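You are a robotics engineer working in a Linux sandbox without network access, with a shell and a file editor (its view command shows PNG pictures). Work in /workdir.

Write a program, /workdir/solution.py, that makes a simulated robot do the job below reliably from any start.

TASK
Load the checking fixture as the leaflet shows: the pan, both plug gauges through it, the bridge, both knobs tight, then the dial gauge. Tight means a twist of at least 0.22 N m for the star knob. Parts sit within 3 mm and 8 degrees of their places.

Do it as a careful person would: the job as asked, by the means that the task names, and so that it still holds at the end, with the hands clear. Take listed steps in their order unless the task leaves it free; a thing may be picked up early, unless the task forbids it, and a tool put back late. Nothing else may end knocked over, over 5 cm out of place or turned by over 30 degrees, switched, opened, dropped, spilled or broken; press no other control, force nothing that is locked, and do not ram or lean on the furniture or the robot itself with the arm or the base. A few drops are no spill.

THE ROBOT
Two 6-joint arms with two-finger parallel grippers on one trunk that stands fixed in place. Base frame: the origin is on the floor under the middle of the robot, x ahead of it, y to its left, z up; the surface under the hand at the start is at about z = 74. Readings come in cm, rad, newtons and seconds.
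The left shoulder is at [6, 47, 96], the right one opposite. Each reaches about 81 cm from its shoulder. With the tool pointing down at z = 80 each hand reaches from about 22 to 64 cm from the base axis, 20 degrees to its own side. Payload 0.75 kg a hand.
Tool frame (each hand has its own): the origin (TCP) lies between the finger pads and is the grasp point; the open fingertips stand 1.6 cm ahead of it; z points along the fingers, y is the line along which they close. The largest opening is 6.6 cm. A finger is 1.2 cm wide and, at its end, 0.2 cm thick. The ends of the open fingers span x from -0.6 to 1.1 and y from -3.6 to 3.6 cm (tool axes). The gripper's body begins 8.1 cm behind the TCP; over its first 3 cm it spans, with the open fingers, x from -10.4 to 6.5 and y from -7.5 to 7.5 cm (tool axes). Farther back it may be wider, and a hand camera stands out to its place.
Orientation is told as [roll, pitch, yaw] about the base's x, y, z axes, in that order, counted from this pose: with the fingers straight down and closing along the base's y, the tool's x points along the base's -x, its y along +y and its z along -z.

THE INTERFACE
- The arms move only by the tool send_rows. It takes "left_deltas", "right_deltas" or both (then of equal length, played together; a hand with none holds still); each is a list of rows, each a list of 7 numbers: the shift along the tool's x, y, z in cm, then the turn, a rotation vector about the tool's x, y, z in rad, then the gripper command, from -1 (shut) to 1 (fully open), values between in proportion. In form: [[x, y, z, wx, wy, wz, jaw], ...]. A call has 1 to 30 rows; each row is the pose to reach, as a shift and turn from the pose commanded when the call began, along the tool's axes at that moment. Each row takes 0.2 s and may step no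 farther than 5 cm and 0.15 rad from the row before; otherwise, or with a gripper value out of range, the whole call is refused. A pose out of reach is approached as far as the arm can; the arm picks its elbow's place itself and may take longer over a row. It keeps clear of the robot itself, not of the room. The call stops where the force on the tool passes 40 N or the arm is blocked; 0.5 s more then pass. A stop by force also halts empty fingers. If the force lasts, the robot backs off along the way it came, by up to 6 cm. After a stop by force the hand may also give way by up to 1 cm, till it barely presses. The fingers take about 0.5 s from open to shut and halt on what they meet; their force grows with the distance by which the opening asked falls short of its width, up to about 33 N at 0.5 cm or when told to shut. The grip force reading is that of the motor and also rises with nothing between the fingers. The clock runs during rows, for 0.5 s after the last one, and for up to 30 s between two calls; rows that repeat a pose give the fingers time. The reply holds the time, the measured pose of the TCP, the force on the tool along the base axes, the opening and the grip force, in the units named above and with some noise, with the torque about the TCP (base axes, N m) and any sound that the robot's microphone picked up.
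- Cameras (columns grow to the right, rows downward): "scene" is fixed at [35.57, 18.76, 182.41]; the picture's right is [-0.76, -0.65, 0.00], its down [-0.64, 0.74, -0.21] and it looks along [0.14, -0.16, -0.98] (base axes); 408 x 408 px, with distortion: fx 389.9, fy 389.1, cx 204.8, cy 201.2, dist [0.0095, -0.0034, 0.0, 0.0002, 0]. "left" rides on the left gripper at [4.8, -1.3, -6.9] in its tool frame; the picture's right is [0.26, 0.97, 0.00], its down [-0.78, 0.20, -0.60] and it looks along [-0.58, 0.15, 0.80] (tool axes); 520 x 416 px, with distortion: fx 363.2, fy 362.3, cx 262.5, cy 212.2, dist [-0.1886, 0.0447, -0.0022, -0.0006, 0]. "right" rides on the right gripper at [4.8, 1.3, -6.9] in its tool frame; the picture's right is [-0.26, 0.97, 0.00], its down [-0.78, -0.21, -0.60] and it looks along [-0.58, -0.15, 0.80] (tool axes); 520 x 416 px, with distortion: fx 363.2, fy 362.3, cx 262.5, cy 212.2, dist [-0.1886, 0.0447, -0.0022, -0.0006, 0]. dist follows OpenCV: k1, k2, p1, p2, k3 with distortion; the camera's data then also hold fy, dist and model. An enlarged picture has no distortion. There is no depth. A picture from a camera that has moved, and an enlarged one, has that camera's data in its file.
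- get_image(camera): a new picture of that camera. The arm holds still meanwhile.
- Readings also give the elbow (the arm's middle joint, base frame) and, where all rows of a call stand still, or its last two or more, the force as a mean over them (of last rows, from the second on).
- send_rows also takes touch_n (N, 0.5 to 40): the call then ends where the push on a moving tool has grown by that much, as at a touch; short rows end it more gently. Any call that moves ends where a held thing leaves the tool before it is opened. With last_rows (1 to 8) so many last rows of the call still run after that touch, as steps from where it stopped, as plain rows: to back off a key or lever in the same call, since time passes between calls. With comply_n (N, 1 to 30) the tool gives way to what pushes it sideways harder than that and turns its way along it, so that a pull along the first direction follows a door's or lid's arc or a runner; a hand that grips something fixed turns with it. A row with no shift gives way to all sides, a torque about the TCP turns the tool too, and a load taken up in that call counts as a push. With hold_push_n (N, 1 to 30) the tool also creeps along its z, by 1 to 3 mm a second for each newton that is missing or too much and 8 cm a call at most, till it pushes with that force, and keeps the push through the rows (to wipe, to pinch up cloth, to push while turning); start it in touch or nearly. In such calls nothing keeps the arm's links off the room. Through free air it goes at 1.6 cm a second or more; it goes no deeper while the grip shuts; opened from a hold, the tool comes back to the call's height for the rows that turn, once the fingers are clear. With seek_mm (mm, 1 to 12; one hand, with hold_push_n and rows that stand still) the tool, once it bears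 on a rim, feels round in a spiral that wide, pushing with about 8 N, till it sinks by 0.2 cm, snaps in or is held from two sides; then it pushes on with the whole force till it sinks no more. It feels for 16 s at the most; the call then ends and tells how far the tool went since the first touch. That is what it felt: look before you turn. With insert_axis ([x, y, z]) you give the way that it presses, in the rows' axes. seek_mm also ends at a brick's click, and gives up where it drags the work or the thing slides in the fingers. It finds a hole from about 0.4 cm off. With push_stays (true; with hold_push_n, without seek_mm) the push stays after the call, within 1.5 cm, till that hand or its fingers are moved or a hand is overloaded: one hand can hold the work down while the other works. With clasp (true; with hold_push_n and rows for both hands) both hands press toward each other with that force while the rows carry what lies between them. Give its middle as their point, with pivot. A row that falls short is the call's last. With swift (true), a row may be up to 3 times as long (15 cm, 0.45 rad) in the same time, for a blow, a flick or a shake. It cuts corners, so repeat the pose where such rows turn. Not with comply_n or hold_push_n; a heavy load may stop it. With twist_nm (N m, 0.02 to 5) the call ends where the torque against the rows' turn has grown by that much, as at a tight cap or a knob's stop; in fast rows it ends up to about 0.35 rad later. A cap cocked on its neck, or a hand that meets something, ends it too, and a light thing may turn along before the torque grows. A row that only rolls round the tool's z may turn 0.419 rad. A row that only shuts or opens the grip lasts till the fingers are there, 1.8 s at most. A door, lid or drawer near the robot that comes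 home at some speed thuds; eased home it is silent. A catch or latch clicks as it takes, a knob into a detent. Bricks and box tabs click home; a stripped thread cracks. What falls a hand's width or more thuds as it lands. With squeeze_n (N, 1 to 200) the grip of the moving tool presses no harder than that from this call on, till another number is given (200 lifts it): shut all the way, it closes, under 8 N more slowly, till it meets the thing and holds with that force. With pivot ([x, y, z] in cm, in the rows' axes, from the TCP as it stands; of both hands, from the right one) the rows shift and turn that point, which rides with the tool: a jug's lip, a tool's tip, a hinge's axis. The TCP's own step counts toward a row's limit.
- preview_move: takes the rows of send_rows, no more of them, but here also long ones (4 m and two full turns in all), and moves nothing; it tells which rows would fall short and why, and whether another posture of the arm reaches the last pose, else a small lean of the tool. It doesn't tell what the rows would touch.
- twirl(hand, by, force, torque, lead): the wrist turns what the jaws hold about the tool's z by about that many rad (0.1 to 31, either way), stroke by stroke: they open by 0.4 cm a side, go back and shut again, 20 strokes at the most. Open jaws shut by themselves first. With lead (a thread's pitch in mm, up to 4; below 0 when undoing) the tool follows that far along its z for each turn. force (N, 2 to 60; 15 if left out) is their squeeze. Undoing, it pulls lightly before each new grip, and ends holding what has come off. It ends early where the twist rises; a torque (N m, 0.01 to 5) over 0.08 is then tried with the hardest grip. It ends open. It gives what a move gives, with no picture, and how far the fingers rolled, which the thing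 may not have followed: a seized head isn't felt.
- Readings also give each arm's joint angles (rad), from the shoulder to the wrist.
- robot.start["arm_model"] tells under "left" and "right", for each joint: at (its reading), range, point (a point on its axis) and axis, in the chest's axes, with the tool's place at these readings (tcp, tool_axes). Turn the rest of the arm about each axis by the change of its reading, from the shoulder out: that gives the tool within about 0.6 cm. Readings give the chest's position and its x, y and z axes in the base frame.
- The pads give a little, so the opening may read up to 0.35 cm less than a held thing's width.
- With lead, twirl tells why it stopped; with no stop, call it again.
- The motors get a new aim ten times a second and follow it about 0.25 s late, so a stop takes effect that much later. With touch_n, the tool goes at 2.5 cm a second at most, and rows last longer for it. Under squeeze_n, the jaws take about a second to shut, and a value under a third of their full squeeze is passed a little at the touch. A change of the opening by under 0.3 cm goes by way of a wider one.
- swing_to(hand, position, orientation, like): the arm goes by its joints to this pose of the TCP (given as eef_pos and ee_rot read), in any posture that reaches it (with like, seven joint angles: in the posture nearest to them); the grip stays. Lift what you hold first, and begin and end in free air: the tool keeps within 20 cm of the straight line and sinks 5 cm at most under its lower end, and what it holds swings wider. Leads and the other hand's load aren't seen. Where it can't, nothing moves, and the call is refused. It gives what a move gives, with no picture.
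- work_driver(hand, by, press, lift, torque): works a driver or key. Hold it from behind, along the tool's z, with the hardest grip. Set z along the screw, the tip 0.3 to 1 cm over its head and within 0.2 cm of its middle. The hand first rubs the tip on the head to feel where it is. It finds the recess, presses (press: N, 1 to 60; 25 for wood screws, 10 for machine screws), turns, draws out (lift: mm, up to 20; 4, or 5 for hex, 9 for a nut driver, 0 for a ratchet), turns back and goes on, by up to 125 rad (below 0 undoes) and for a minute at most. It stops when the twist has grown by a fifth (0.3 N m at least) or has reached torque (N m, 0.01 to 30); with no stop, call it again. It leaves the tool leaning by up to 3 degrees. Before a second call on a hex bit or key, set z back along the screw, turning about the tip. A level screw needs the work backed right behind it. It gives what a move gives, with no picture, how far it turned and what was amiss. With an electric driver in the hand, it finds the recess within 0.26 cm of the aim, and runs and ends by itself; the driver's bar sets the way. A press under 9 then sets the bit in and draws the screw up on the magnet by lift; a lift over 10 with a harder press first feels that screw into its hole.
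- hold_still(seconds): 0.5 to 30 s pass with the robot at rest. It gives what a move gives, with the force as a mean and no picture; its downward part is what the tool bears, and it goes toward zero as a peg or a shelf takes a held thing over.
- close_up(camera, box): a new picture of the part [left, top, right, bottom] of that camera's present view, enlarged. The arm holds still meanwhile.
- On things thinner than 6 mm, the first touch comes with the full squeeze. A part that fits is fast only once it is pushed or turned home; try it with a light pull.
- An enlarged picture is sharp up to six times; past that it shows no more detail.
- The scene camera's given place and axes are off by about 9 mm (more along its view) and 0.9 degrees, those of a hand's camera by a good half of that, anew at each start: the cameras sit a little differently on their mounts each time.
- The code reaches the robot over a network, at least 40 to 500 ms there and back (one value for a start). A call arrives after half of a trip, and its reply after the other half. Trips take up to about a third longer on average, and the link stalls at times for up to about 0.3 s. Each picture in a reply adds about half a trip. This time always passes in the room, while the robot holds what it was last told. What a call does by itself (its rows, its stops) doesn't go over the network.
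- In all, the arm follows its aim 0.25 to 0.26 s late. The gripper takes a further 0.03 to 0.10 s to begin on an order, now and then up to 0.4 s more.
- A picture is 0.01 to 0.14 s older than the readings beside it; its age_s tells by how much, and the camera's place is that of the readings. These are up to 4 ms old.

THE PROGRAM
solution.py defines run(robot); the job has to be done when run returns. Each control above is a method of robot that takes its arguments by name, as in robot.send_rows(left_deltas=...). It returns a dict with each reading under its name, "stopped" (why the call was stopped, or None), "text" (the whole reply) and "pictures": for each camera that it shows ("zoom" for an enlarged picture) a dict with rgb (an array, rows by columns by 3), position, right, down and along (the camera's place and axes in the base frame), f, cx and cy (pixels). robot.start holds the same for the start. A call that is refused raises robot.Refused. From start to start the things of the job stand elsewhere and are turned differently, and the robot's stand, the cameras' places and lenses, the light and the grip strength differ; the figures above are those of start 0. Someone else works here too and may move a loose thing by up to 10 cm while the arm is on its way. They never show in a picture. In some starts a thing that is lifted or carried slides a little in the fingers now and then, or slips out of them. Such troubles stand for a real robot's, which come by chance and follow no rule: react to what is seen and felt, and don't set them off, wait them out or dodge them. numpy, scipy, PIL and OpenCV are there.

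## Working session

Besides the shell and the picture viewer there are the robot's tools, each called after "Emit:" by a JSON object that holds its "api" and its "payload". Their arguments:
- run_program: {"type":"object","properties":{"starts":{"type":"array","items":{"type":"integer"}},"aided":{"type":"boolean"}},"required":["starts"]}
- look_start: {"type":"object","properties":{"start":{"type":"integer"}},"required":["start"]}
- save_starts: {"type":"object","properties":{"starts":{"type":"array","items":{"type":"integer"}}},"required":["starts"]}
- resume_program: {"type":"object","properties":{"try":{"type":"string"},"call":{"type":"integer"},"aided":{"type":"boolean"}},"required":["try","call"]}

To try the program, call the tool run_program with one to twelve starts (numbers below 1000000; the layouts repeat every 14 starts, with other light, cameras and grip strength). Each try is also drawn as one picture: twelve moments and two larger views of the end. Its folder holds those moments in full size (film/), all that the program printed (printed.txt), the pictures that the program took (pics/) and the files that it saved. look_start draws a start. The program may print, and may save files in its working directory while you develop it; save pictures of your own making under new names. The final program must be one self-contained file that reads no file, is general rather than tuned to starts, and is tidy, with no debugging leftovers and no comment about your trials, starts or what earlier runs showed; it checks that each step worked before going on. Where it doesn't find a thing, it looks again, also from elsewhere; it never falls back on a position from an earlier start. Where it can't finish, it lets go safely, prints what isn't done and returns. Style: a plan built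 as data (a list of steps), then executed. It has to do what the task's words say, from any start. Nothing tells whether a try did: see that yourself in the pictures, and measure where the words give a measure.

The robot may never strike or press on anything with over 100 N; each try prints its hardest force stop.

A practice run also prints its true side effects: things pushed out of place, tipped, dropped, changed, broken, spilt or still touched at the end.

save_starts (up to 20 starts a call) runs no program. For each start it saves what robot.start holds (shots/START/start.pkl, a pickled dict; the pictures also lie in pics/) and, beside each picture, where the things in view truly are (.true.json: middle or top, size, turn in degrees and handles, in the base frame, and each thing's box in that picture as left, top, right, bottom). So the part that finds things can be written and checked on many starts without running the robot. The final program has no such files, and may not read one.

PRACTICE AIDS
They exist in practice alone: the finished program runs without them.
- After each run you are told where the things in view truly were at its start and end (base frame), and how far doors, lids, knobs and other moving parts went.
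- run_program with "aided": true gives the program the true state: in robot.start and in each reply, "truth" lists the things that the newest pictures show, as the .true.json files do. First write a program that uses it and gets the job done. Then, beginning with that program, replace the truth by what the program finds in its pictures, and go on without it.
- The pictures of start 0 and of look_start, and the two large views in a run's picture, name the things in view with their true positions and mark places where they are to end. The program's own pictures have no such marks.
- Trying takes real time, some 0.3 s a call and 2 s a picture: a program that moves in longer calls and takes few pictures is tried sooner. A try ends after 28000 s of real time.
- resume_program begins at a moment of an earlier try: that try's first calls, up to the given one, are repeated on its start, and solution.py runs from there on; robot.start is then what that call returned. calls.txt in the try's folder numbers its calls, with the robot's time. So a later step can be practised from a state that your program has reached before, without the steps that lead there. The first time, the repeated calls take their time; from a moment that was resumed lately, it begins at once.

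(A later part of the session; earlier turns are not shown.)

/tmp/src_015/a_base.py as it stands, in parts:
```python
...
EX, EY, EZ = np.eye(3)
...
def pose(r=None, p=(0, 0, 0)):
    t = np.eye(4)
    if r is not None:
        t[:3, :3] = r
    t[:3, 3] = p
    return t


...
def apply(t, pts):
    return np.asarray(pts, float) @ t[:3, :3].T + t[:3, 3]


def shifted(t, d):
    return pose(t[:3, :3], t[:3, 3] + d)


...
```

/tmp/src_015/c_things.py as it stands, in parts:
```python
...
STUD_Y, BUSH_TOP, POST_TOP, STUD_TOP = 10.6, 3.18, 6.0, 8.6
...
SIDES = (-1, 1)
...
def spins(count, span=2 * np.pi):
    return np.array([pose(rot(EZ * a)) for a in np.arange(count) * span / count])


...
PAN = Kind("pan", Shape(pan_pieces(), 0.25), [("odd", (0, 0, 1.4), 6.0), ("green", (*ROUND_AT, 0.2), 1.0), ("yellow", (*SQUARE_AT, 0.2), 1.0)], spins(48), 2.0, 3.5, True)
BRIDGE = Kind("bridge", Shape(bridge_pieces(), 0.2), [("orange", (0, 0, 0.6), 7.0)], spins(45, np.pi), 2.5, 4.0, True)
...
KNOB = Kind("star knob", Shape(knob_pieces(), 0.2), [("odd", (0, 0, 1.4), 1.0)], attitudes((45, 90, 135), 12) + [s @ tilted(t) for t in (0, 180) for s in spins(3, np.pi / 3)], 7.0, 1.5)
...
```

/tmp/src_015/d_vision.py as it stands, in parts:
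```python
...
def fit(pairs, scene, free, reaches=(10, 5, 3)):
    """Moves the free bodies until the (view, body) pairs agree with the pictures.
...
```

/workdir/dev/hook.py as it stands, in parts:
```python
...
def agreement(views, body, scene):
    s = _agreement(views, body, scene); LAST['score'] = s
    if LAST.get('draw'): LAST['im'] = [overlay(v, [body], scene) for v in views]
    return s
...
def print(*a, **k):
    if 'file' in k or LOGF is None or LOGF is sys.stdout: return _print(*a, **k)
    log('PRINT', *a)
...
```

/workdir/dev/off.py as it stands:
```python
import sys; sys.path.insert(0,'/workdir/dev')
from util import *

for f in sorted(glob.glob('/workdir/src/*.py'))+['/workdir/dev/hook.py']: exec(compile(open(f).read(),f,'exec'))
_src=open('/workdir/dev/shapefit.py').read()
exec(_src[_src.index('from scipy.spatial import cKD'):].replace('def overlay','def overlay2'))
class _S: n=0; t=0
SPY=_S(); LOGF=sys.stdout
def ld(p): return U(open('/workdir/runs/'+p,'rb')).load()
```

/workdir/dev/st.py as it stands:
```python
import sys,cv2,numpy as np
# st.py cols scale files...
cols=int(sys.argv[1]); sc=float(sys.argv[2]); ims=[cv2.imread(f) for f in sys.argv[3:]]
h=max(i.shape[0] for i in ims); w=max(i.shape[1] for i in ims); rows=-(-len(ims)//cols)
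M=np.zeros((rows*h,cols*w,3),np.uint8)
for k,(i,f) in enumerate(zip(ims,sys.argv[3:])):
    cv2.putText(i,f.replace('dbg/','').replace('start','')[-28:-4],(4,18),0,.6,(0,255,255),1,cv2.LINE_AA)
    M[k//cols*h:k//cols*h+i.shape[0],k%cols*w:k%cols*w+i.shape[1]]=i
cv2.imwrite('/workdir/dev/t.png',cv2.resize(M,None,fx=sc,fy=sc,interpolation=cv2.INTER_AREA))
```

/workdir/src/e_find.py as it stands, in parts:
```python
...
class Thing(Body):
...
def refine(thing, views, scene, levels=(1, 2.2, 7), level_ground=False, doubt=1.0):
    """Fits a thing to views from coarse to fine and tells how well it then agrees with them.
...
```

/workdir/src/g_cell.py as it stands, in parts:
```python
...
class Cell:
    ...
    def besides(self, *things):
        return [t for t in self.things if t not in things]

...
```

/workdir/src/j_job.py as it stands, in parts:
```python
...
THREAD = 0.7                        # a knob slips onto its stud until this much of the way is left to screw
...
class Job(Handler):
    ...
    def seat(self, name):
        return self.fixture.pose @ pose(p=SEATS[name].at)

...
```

View /workdir/dev/t.png

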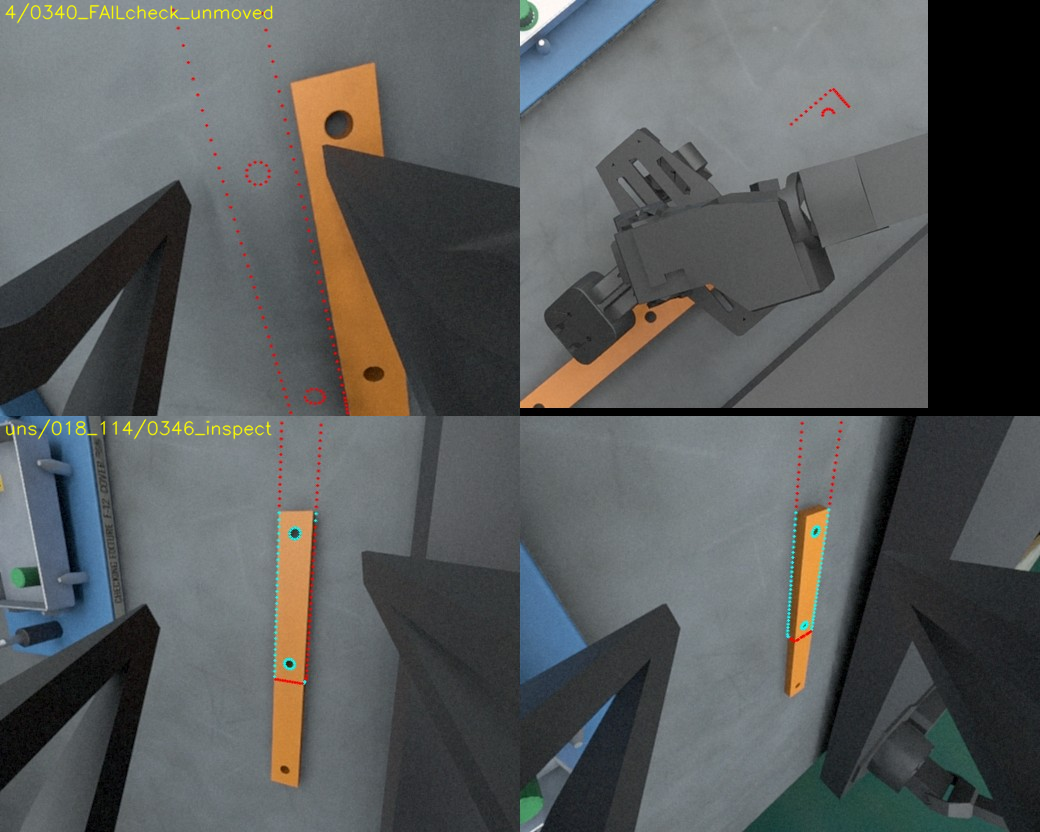

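```bash
cd /workdir/dev && export OMP_NUM_THREADS=1; cat > t9.py <<'E'
from off import *
from collections import defaultdict
R=defaultdict(list)
MIX={PAN:[spins(2)[1]],BRIDGE:[pose(p=(0,s*STUD_Y,0)) for s in SIDES]}
for f in sorted(glob.glob('/workdir/runs/01[678]*/dbg/*.pkl')):
    tag=os.path.basename(f)[5:-4]
    if tag not in ('inspect','check_unmoved','locate'): continue
    try: c,L,a=ld(f[len('/workdir/runs/'):])
    except Exception as e: continue
    part=a[0] if tag=='locate' else a[1]
    if not part.kind.flat: continue
    views=L[-2:] if tag=='inspect' else L[-1:] if tag=='check_unmoved' else L[-len(a[2]):]
    scene=c.besides(part)
    s=refine(part,views,scene,levels=(2.2,7),level_ground=tag=='inspect')
    t=max(agreement(views,Thing(part.kind,part.pose@m),scene) for m in MIX[part.kind])
    R[part.kind.name,tag].append((round(s-t,2),round(s,2)))
for k,v in R.items(): print(k,sorted(v))
E
python3 t9.py; grep -n "knob\|turned\|stroke" ../runs/018_start113/log.txt | grep -v route | cut -c1-250 | tail -32
```

```text
('pan', 'inspect') [(0.0, 0.04), (-0.0, 0.04), (0.0, 0.09), (0.0, 0.1), (0.12, 0.29), (0.18, 0.56), (0.18, 0.56), (0.18, 0.58), (0.18, 0.65), (0.19, 0.55), (0.19, 0.59), (0.2, 0.59), (0.21, 0.56), (0.21, 0.61), (0.22, 0.6), (0.23, 0.59), (0.23, 0.63), (0.24, 0.38), (0.24, 0.61), (0.25, 0.63), (0.25, 0.63), (0.25, 0.65), (0.25, 0.69), (0.25, 0.69), (0.25, 0.69), (0.33, 0.63)]
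('pan', 'check_unmoved') [(-0.0, 0.02), (0.03, 0.18), (0.04, 0.21), (0.09, 0.3), (0.09, 0.36), (0.19, 0.55), (0.2, 0.35), (0.22, 0.56), (0.24, 0.44), (0.26, 0.56), (0.28, 0.64), (0.3, 0.51), (0.32, 0.68), (0.35, 0.56), (0.4, 0.62), (0.41, 0.55), (0.41, 0.62), (0.41, 0.67), (0.43, 0.6), (0.44, 0.59), (0.44, 0.7), (0.49, 0.76)]
('pan', 'locate') [(0.16, 0.62), (0.17, 0.58), (0.17, 0.61), (0.21, 0.63), (0.21, 0.64), (0.23, 0.66), (0.25, 0.62), (0.25, 0.66), (0.26, 0.61), (0.26, 0.61), (0.29, 0.6), (0.3, 0.62), (0.36, 0.65)]
('bridge', 'inspect') [(-0.36, 0.34), (-0.34, 0.34), (-0.32, 0.35), (-0.3, 0.36), (-0.29, 0.35), (-0.27, 0.36), (-0.26, 0.38), (-0.25, 0.36), (-0.24, 0.34), (-0.24, 0.36), (-0.23, 0.33), (-0.23, 0.36), (-0.0, 0.0), (-0.0, 0.0), (0.01, 0.02), (0.04, 0.16), (0.14, 0.51), (0.14, 0.58), (0.17, 0.57), (0.23, 0.49), (0.23, 0.64), (0.25, 0.75), (0.26, 0.53), (0.26, 0.7), (0.27, 0.66), (0.28, 0.54), (0.28, 0.6), (0.29, 0.58), (0.29, 0.64), (0.31, 0.71), (0.32, 0.79), (0.34, 0.7), (0.35, 0.7), (0.37, 0.67), (0.45, 0.68), (0.48, 0.81)]
('bridge', 'check_unmoved') [(0.0, 0.0), (0.0, 0.0), (0.0, 0.0), (0.12, 0.27), (0.12, 0.28), (0.12, 0.31), (0.13, 0.31), (0.15, 0.37), (0.21, 0.5), (0.32, 0.63), (0.32, 0.68), (0.34, 0.58), (0.39, 0.77), (0.41, 0.76), (0.43, 0.76), (0.44, 0.75), (0.45, 0.75), (0.46, 0.74), (0.46, 0.76), (0.5, 0.77)]
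('bridge', 'locate') [(0.12, 0.45), (0.19, 0.47), (0.22, 0.48), (0.23, 0.57), (0.27, 0.56), (0.28, 0.61), (0.29, 0.55), (0.29, 0.62), (0.31, 0.65)]
8:[17 12s] find star knob star k [ 51.47 -28.41  76.63] tilt 2.5
9:[19 12s] find star knob star k [ 41.9  -30.19  75.02] tilt 2.2
106:[345 572s] STEP put the left knob on its stud
114:[364 605s] picked star knob width 3.21 of 3.3
122:[402 656s] sits left knob True [ 0.25  0.29 -0.14]
123:[403 658s] CHECKPOINT put the left knob on its stud
124:[403 658s] STEP run the left knob down
125:[403 658s] stroke left 300 [0. 0. 1.] lean [5. 5. 5.]
133:[469 772s] turned (0.0, True)  299:5 299:-1 299:3 300:5 300:4 299:3 215:4
134:[476 784s] way_left left knob 0.12083046095528682 reckoned -2.886579864025407e-15
135:[476 784s] PRINT Trying again: the left knob isn't down on the bridge yet
136:[476 784s] stroke left 300 [0. 0. 1.] lean [5. 5. 5.]
139:[496 824s] turned (np.float64(0.0), True)  299:9 47:8
140:[503 834s] way_left left knob 0.007730422501350587 reckoned -2.886579864025407e-15
141:[504 836s] CHECKPOINT run the left knob down
142:[504 836s] STEP put the right knob on its stud
148:[522 868s] picked star knob width 3.21 of 3.3
156:[553 902s] sits right knob True [ 0.18  0.03 -0.18]
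157:[554 904s] CHECKPOINT put the right knob on its stud
158:[554 904s] STEP tighten the right knob
159:[554 904s] stroke right 300 [0. 0. 1.] lean [0. 0. 0.]
168:[613 1019s] turned (np.float64(0.03136570580173945), True)  300:0 299:2 299:5 299:7 299:7 299:14 118:-32T 7:-21T
169:[620 1029s] way_left right knob 0.12213471385646524 reckoned 0.031365705801729815
170:[621 1032s] CHECKPOINT tighten the right knob
171:[621 1032s] STEP tighten the left knob
172:[621 1032s] stroke left 300 [0. 0. 1.] lean [5. 5. 5.]
175:[657 1087s] turned (np.float64(-0.004175951315793611), True)  10:-23T 2:-39T
176:[664 1097s] way_left left knob 0.02906482580320069 reckoned -2.886579864025407e-15
177:[665 1100s] CHECKPOINT tighten the left knob
```

```bash
cd /workdir && ls runs/018_start113 runs/018_start113/film; grep -n "located\|sits\|PRINT" runs/018_start113/log.txt | cut -c1-200 | head -30; for r in runs/01[678]*; do echo $r; grep -h "turned\|way_left" $r/log.txt | sed 's/np.float64//; s/reckoned.*//' | cut -c1-170; done
```

```text
runs/018_start113:
calls.txt
calls_dev.txt
dbg
film
film.png
log.txt
pics
printed.txt
solution.py

runs/018_start113/film:
00_0s.png
01_53s.png
02_142s.png
03_228s.png
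04_466s.png
05_717s.png
06_988s.png
07_1219s.png
08_1665s.png
09_2052s.png
10_2658s.png
11_2817s.png
39:[125 232s] located pan [50.91 -1.87 78.49] tilt 0.4 in fixture [ 0.02 -0.04  3.09] moved [-0.06  0.03 -0.3 ] score 0.66
40:[125 232s] sits pan True [ 0.16 -0.35 -0.89]
55:[179 304s] located round  [48.15  2.62 78.36] tilt 0.1 in fixture [-2.75  4.46  2.16] moved [-0.04 -0.   -0.04] score 0.65
56:[179 304s] sits round plug True [ 0.48 -0.41 -0.21]
71:[236 392s] located square [53.7  -6.2  78.22] tilt 2.2 in fixture [ 2.82 -4.29  2.03] moved [-0.07  0.08 -0.22] score 0.40
72:[236 392s] sits square plug True [-0.02  1.3  -1.56]
79:[249 420s] PRINT Trying again: the bridge has moved
87:[271 472s] PRINT INJECT drop bridge [56.03  6.49 96.02] tilt 39.8 [ 5.14  8.32 22.02]
89:[273 475s] PRINT Trying again: the left arm was stopped on its way
103:[344 570s] located bridge [50.87 -1.87 80.51] tilt 0.6 in fixture [-0.03 -0.03  5.91] moved [-0.09  0.01 -0.11] score 0.57
104:[344 570s] sits bridge True [-0.28 -0.32 -0.75]
121:[402 656s] located star k [50.92  8.79 82.86] tilt 0.3 in fixture [ 0.02 10.63  7.87] moved [ 0.03  0.02 -0.09] score 0.59
122:[402 656s] sits left knob True [ 0.25  0.29 -0.14]
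135:[476 784s] PRINT Trying again: the left knob isn't down on the bridge yet
155:[553 902s] located star k [ 50.92 -12.43  82.85] tilt 0.4 in fixture [  0.01 -10.59   7.86] moved [ 0.04 -0.01 -0.1 ] score 0.60
156:[553 902s] sits right knob True [ 0.18  0.03 -0.18]
186:[684 1141s] PRINT INJECT drop dial g [50.14 -4.14 89.05] tilt 11.7 [-0.75 -2.31 15.05]
187:[686 1144s] PRINT Trying again: the right arm was stopped on its way
210:[790 1274s] PRINT Trying again: can't find the dial gauge
233:[893 1392s] PRINT Trying again: can't find the dial gauge
256:[996 1512s] PRINT Trying again: can't find the dial gauge
262:[1030 1558s] PRINT Trying again: the dial gauge isn't where it was
285:[1147 1697s] PRINT Trying again: can't find the dial gauge
308:[1266 1836s] PRINT Trying again: can't find the dial gauge
331:[1385 1975s] PRINT Trying again: can't find the dial gauge
354:[1498 2110s] PRINT Trying again: can't find the dial gauge
377:[1609 2241s] PRINT Trying again: can't find the dial gauge
400:[1727 2390s] PRINT Trying again: can't find the dial gauge
423:[1846 2533s] PRINT Trying again: can't find the dial gauge
446:[1959 2662s] PRINT Trying again: can't find the dial gauge
runs/016_start100
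runs/016_start101
runs/016_start102
runs/016_start103
runs/016_start104
runs/016_start105
runs/016_start106
runs/016_start107
runs/016_start108
runs/016_start29
runs/016_start33
runs/016_start40
runs/017_start102
[500 918s] turned (0.0, True)  299:3 299:8 299:5 299:5 299:6 299:11 215:1
[507 929s] way_left left knob 0.044735011168722805 
[652 1197s] turned ((-0.07794366864688018), True)  299:4 299:-2 299:3 299:3 299:2 299:5 128:12 128:7 128:9 49:-34T 7:-34T
[659 1208s] way_left right knob -0.1412342669490727 
[686 1266s] turned ((-0.03416175567958738), True)  93:-25T 6:-28T
[693 1276s] way_left left knob 0.0037592247465141337 
runs/017_start105
[676 1253s] turned (0.0, True)  300:3 300:-0 299:6 299:6 299:10 300:2 216:9
[683 1265s] way_left left knob 0.2412516758986356 
[858 1614s] turned ((-0.1493837755878856), True)  299:2 299:2 299:10 299:0 299:4 299:4 128:2 128:8 128:2 128:15 127:-1T 6:-33T
[865 1625s] way_left right knob -0.1134632995958953 
[886 1668s] turned ((-0.013139525882849364), True)  28:-27T 10:-19T
[893 1678s] way_left left knob 0.17912545964442184 
runs/017_start18
runs/017_start40
[449 876s] turned (0.0, True)  300:6 299:2 299:3 299:7 299:5 299:1 215:5
[456 889s] way_left left knob -0.012965714942285489 
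[590 1159s] turned ((-0.08458560065616097), True)  299:5 299:7 299:6 299:5 300:6 299:8 128:6 128:7 128:9 69:-17T 6:-18T
[597 1170s] way_left right knob -0.06101651589766566 
[632 1239s] turned ((-0.03596985634989588), True)  95:-18T 9:-24T
[639 1251s] way_left left knob -0.059519204802913395 
runs/018_start112
runs/018_start113
[469 772s] turned (0.0, True)  299:5 299:-1 299:3 300:5 300:4 299:3 215:4
[476 784s] way_left left knob 0.12083046095528682 
[496 824s] turned ((0.0), True)  299:9 47:8
[503 834s] way_left left knob 0.007730422501350587 
[613 1019s] turned ((0.03136570580173945), True)  300:0 299:2 299:5 299:7 299:7 299:14 118:-32T 7:-21T
[620 1029s] way_left right knob 0.12213471385646524 
[657 1087s] turned ((-0.004175951315793611), True)  10:-23T 2:-39T
[664 1097s] way_left left knob 0.02906482580320069 
runs/018_start114
runs/018_start115
[685 1384s] turned (0.0, True)  140:18 138:6 139:17 139:20 139:12 138:26 139:17 139:19 138:8 140:8 139:17 139:24 140:9 139:13 138:17 139:23 113:16
[692 1398s] way_left left knob 0.021305448336957467 
[846 1777s] turned ((-0.10375487373095366), True)  289:4 289:4 290:0 289:8 289:5 289:1 128:4 127:4 128:5 127:8 59:-15T 2:-12T
[853 1789s] way_left right knob -0.07746710696108328 
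[888 1867s] turned ((-0.044132333360946914), True)  140:-3(w2.93) 3:-33T 5:-28T
[895 1880s] way_left left knob -0.08502363765755949 
runs/018_start118
[487 847s] turned (0.0, True)  299:3 299:7 299:5 299:4 299:6 299:2 215:5
[494 858s] way_left left knob 0.00362156206003017 
[729 1280s] turned ((-0.10244788919742229), True)  299:5 299:3 299:5 299:6 299:7 299:3 128:7 128:9 128:10 85:-21T 22:-20T 19:-18T
[736 1290s] way_left right knob -0.061498422356211835 
[774 1364s] turned ((-0.06492939418221565), True)  114:-27T 50:-24T 21:-26T 3:-26T
[781 1374s] way_left left knob -0.0036422466756704797 
runs/018_start120
runs/018_start121
runs/018_start122
[598 958s] turned (0.0, True)  299:10 300:4 299:12 299:3 299:2 299:4 216:11
[605 968s] way_left left knob 0.03054069505433854 
[723 1202s] turned ((-0.07910528416053732), True)  299:7 299:5 299:4 299:0 299:9 299:4 128:5 128:9 128:3 56:-19T 3:-33T
[730 1212s] way_left right knob -0.04060741912903443 
[751 1259s] turned ((-0.03931602983251386), True)  107:-30T 6:-31T
[758 1269s] way_left left knob -0.019987450637489745 
runs/018_start123
[496 902s] turned (0.0, True)  299:6 299:-1 299:8 299:1 300:7 299:3 215:10
[503 913s] way_left left knob -0.016505081214293726 
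[652 1174s] turned ((-0.10759673710455758), True)  299:6 299:7 300:3 299:7 299:6 299:8 128:8 128:12 128:4 78:-29T 22:-14T 20:-24T 21:-39T
[659 1185s] way_left right knob -0.038811491527386055 
[677 1218s] turned ((-0.03373035115979753), True)  92:-29T 5:-30T
[684 1229s] way_left left knob -0.029050366201164524 
runs/018_start125
[449 746s] turned (0.0, True)  300:-2 299:10 299:8 299:8 299:7 299:10 215:10
[456 758s] way_left left knob 0.1257728014065378 
[473 797s] turned ((3.469446951953614e-18), True)  300:7 61:12
[480 807s] way_left left knob 0.018033722234105154 
[772 1380s] turned ((-0.07323378683031684), True)  129:15 126:33 129:29 129:23 129:28 128:46 128:41 129:41 128:35 129:33 128:32 128:45 130:41 129:36 127:42 129:39 129:33 
[779 1393s] way_left right knob -0.027256927886117 
[798 1437s] turned ((-0.027562625740757345), True)  76:-28T 4:-23T
[805 1447s] way_left left knob -0.03589343499695308 
```

```bash
cd /workdir/dev && export OMP_NUM_THREADS=1; cat > t9.py <<'E'
from off import *
for f in sorted(glob.glob('/workdir/runs/01[78]*/dbg/*wayleft.pkl')):
    out=[]
    for var in 'abcd':
        c,L,(arm,name)=ld(f[len('/workdir/runs/'):])
        knob=c.seated[name]; views=L[-2:]; scene=c.besides(knob); found=[]
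        br=c.seated['bridge']; br.local=c.seat('bridge'); pan=c.seated['pan']
        ground={'a':[],'b':[c.fixture],'c':[c.fixture,br],'d':[br]}[var]
        for v in views if ground else ():
            fit([(v,g) for g in ground],c.things,{v.camera:(0.1,0.1,0.1,0.003,0.003,0.003)},(10,5,3))
        for drop, turn in product(np.linspace(0, THREAD, 3), spins(3, np.pi / 3)):
            twin = Thing(KNOB, shifted(c.seat(name), -EZ * drop) @ turn)
            found.append((refine(twin, views, scene, levels=(2.2, 7), doubt=0.3), twin))
        score, twin = max(found, key=lambda t: t[0])
        off = twin.middle - apply(c.seat(name), twin.shape.centre)
        out.append(f'{off[2]+THREAD:5.2f} ({np.hypot(*off[:2]):.2f} s{score:.2f})')
    print(f.split('/')[3],name[:5],f'{knob.pose[2,3]-c.seat(name)[2,3]+THREAD:5.2f} |',*out)
E
python3 t9.py; python3 st.py 2 0.8 ../runs/018_start113/dbg/*wayleft.jpg ../runs/018_start125/dbg/0456_wayleft.jpg
```

```text
017_start102 left  -0.00 |  0.05 (0.03 s0.48)  0.01 (0.01 s0.49)  0.01 (0.03 s0.50)  0.03 (0.07 s0.50)
017_start102 right -0.00 | -0.14 (0.08 s0.46) -0.02 (0.02 s0.44) -0.06 (0.01 s0.45) -0.03 (0.07 s0.45)
017_start102 left  -0.00 |  0.00 (0.02 s0.55) -0.05 (0.01 s0.58) -0.07 (0.01 s0.59) -0.04 (0.06 s0.59)
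017_start105 left  -0.00 |  0.25 (0.01 s0.53)  0.23 (0.01 s0.52)  0.22 (0.02 s0.53)  0.11 (0.12 s0.55)
017_start105 right -0.00 | -0.11 (0.04 s0.47) -0.11 (0.02 s0.48) -0.11 (0.03 s0.48) -0.07 (0.05 s0.48)
017_start105 left  -0.00 |  0.18 (0.04 s0.59)  0.20 (0.03 s0.58)  0.17 (0.03 s0.58)  0.04 (0.03 s0.60)
017_start40 left  -0.00 | -0.01 (0.01 s0.48)  0.00 (0.01 s0.48)  0.01 (0.02 s0.48) -0.12 (0.21 s0.53)
017_start40 right -0.00 | -0.06 (0.02 s0.51) -0.06 (0.01 s0.52) -0.06 (0.03 s0.51) -0.05 (0.06 s0.50)
017_start40 left  -0.00 | -0.06 (0.03 s0.54) -0.04 (0.02 s0.54) -0.05 (0.01 s0.54) -0.05 (0.05 s0.55)
018_start113 left  -0.00 |  0.12 (0.02 s0.55)  0.02 (0.03 s0.55)  0.03 (0.04 s0.55)  0.04 (0.08 s0.58)
018_start113 left  -0.00 |  0.01 (0.05 s0.46) -0.10 (0.03 s0.51) -0.11 (0.03 s0.50) -0.18 (0.05 s0.51)
018_start113 right  0.03 |  0.12 (0.03 s0.52)  0.14 (0.00 s0.51)  0.11 (0.01 s0.51)  0.03 (0.04 s0.51)
018_start113 left  -0.00 |  0.03 (0.05 s0.45) -0.10 (0.02 s0.50) -0.10 (0.02 s0.50) -0.08 (0.03 s0.51)
018_start115 left  -0.00 |  0.02 (0.01 s0.57) -0.00 (0.05 s0.58)  0.00 (0.04 s0.58)  0.01 (0.03 s0.58)
018_start115 right -0.00 | -0.08 (0.01 s0.50) -0.09 (0.00 s0.50) -0.09 (0.01 s0.50) -0.11 (0.04 s0.51)
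018_start115 left  -0.00 | -0.08 (0.03 s0.46) -0.05 (0.02 s0.46) -0.06 (0.02 s0.46) -0.04 (0.04 s0.45)
018_start118 left  -0.00 |  0.00 (0.03 s0.49)  0.00 (0.01 s0.47)  0.01 (0.02 s0.48)  0.03 (0.06 s0.50)
018_start118 right -0.00 | -0.06 (0.05 s0.53) -0.04 (0.01 s0.52) -0.05 (0.02 s0.53) -0.08 (0.06 s0.54)
018_start118 left  -0.00 | -0.00 (0.02 s0.47) -0.03 (0.03 s0.47) -0.04 (0.04 s0.48) -0.03 (0.01 s0.49)
018_start122 left  -0.00 |  0.03 (0.04 s0.53) -0.01 (0.02 s0.54)  0.01 (0.01 s0.53) -0.12 (0.21 s0.58)
018_start122 right -0.00 | -0.04 (0.03 s0.52) -0.08 (0.03 s0.53) -0.06 (0.05 s0.52) -0.04 (0.08 s0.53)
018_start122 left  -0.00 | -0.02 (0.02 s0.57) -0.06 (0.03 s0.62) -0.07 (0.02 s0.62) -0.06 (0.06 s0.61)
018_start123 left  -0.00 | -0.01 (0.02 s0.53)  0.00 (0.03 s0.54)  0.00 (0.03 s0.53)  0.01 (0.05 s0.53)
018_start123 right -0.00 | -0.04 (0.04 s0.53) -0.06 (0.01 s0.53) -0.07 (0.02 s0.53) -0.06 (0.05 s0.53)
018_start123 left  -0.00 | -0.03 (0.06 s0.54) -0.03 (0.02 s0.54) -0.03 (0.02 s0.56) -0.03 (0.02 s0.56)
018_start125 left  -0.00 |  0.12 (0.03 s0.59)  0.11 (0.03 s0.59)  0.10 (0.01 s0.60)  0.12 (0.08 s0.58)
018_start125 left  -0.00 |  0.02 (0.04 s0.45) -0.01 (0.02 s0.46) -0.02 (0.02 s0.48) -0.00 (0.10 s0.46)
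018_start125 right -0.00 | -0.03 (0.03 s0.56) -0.05 (0.01 s0.54) -0.04 (0.03 s0.55) -0.03 (0.07 s0.55)
018_start125 left  -0.00 | -0.03 (0.05 s0.48) -0.03 (0.01 s0.48) -0.06 (0.02 s0.48) -0.06 (0.08 s0.49)
```

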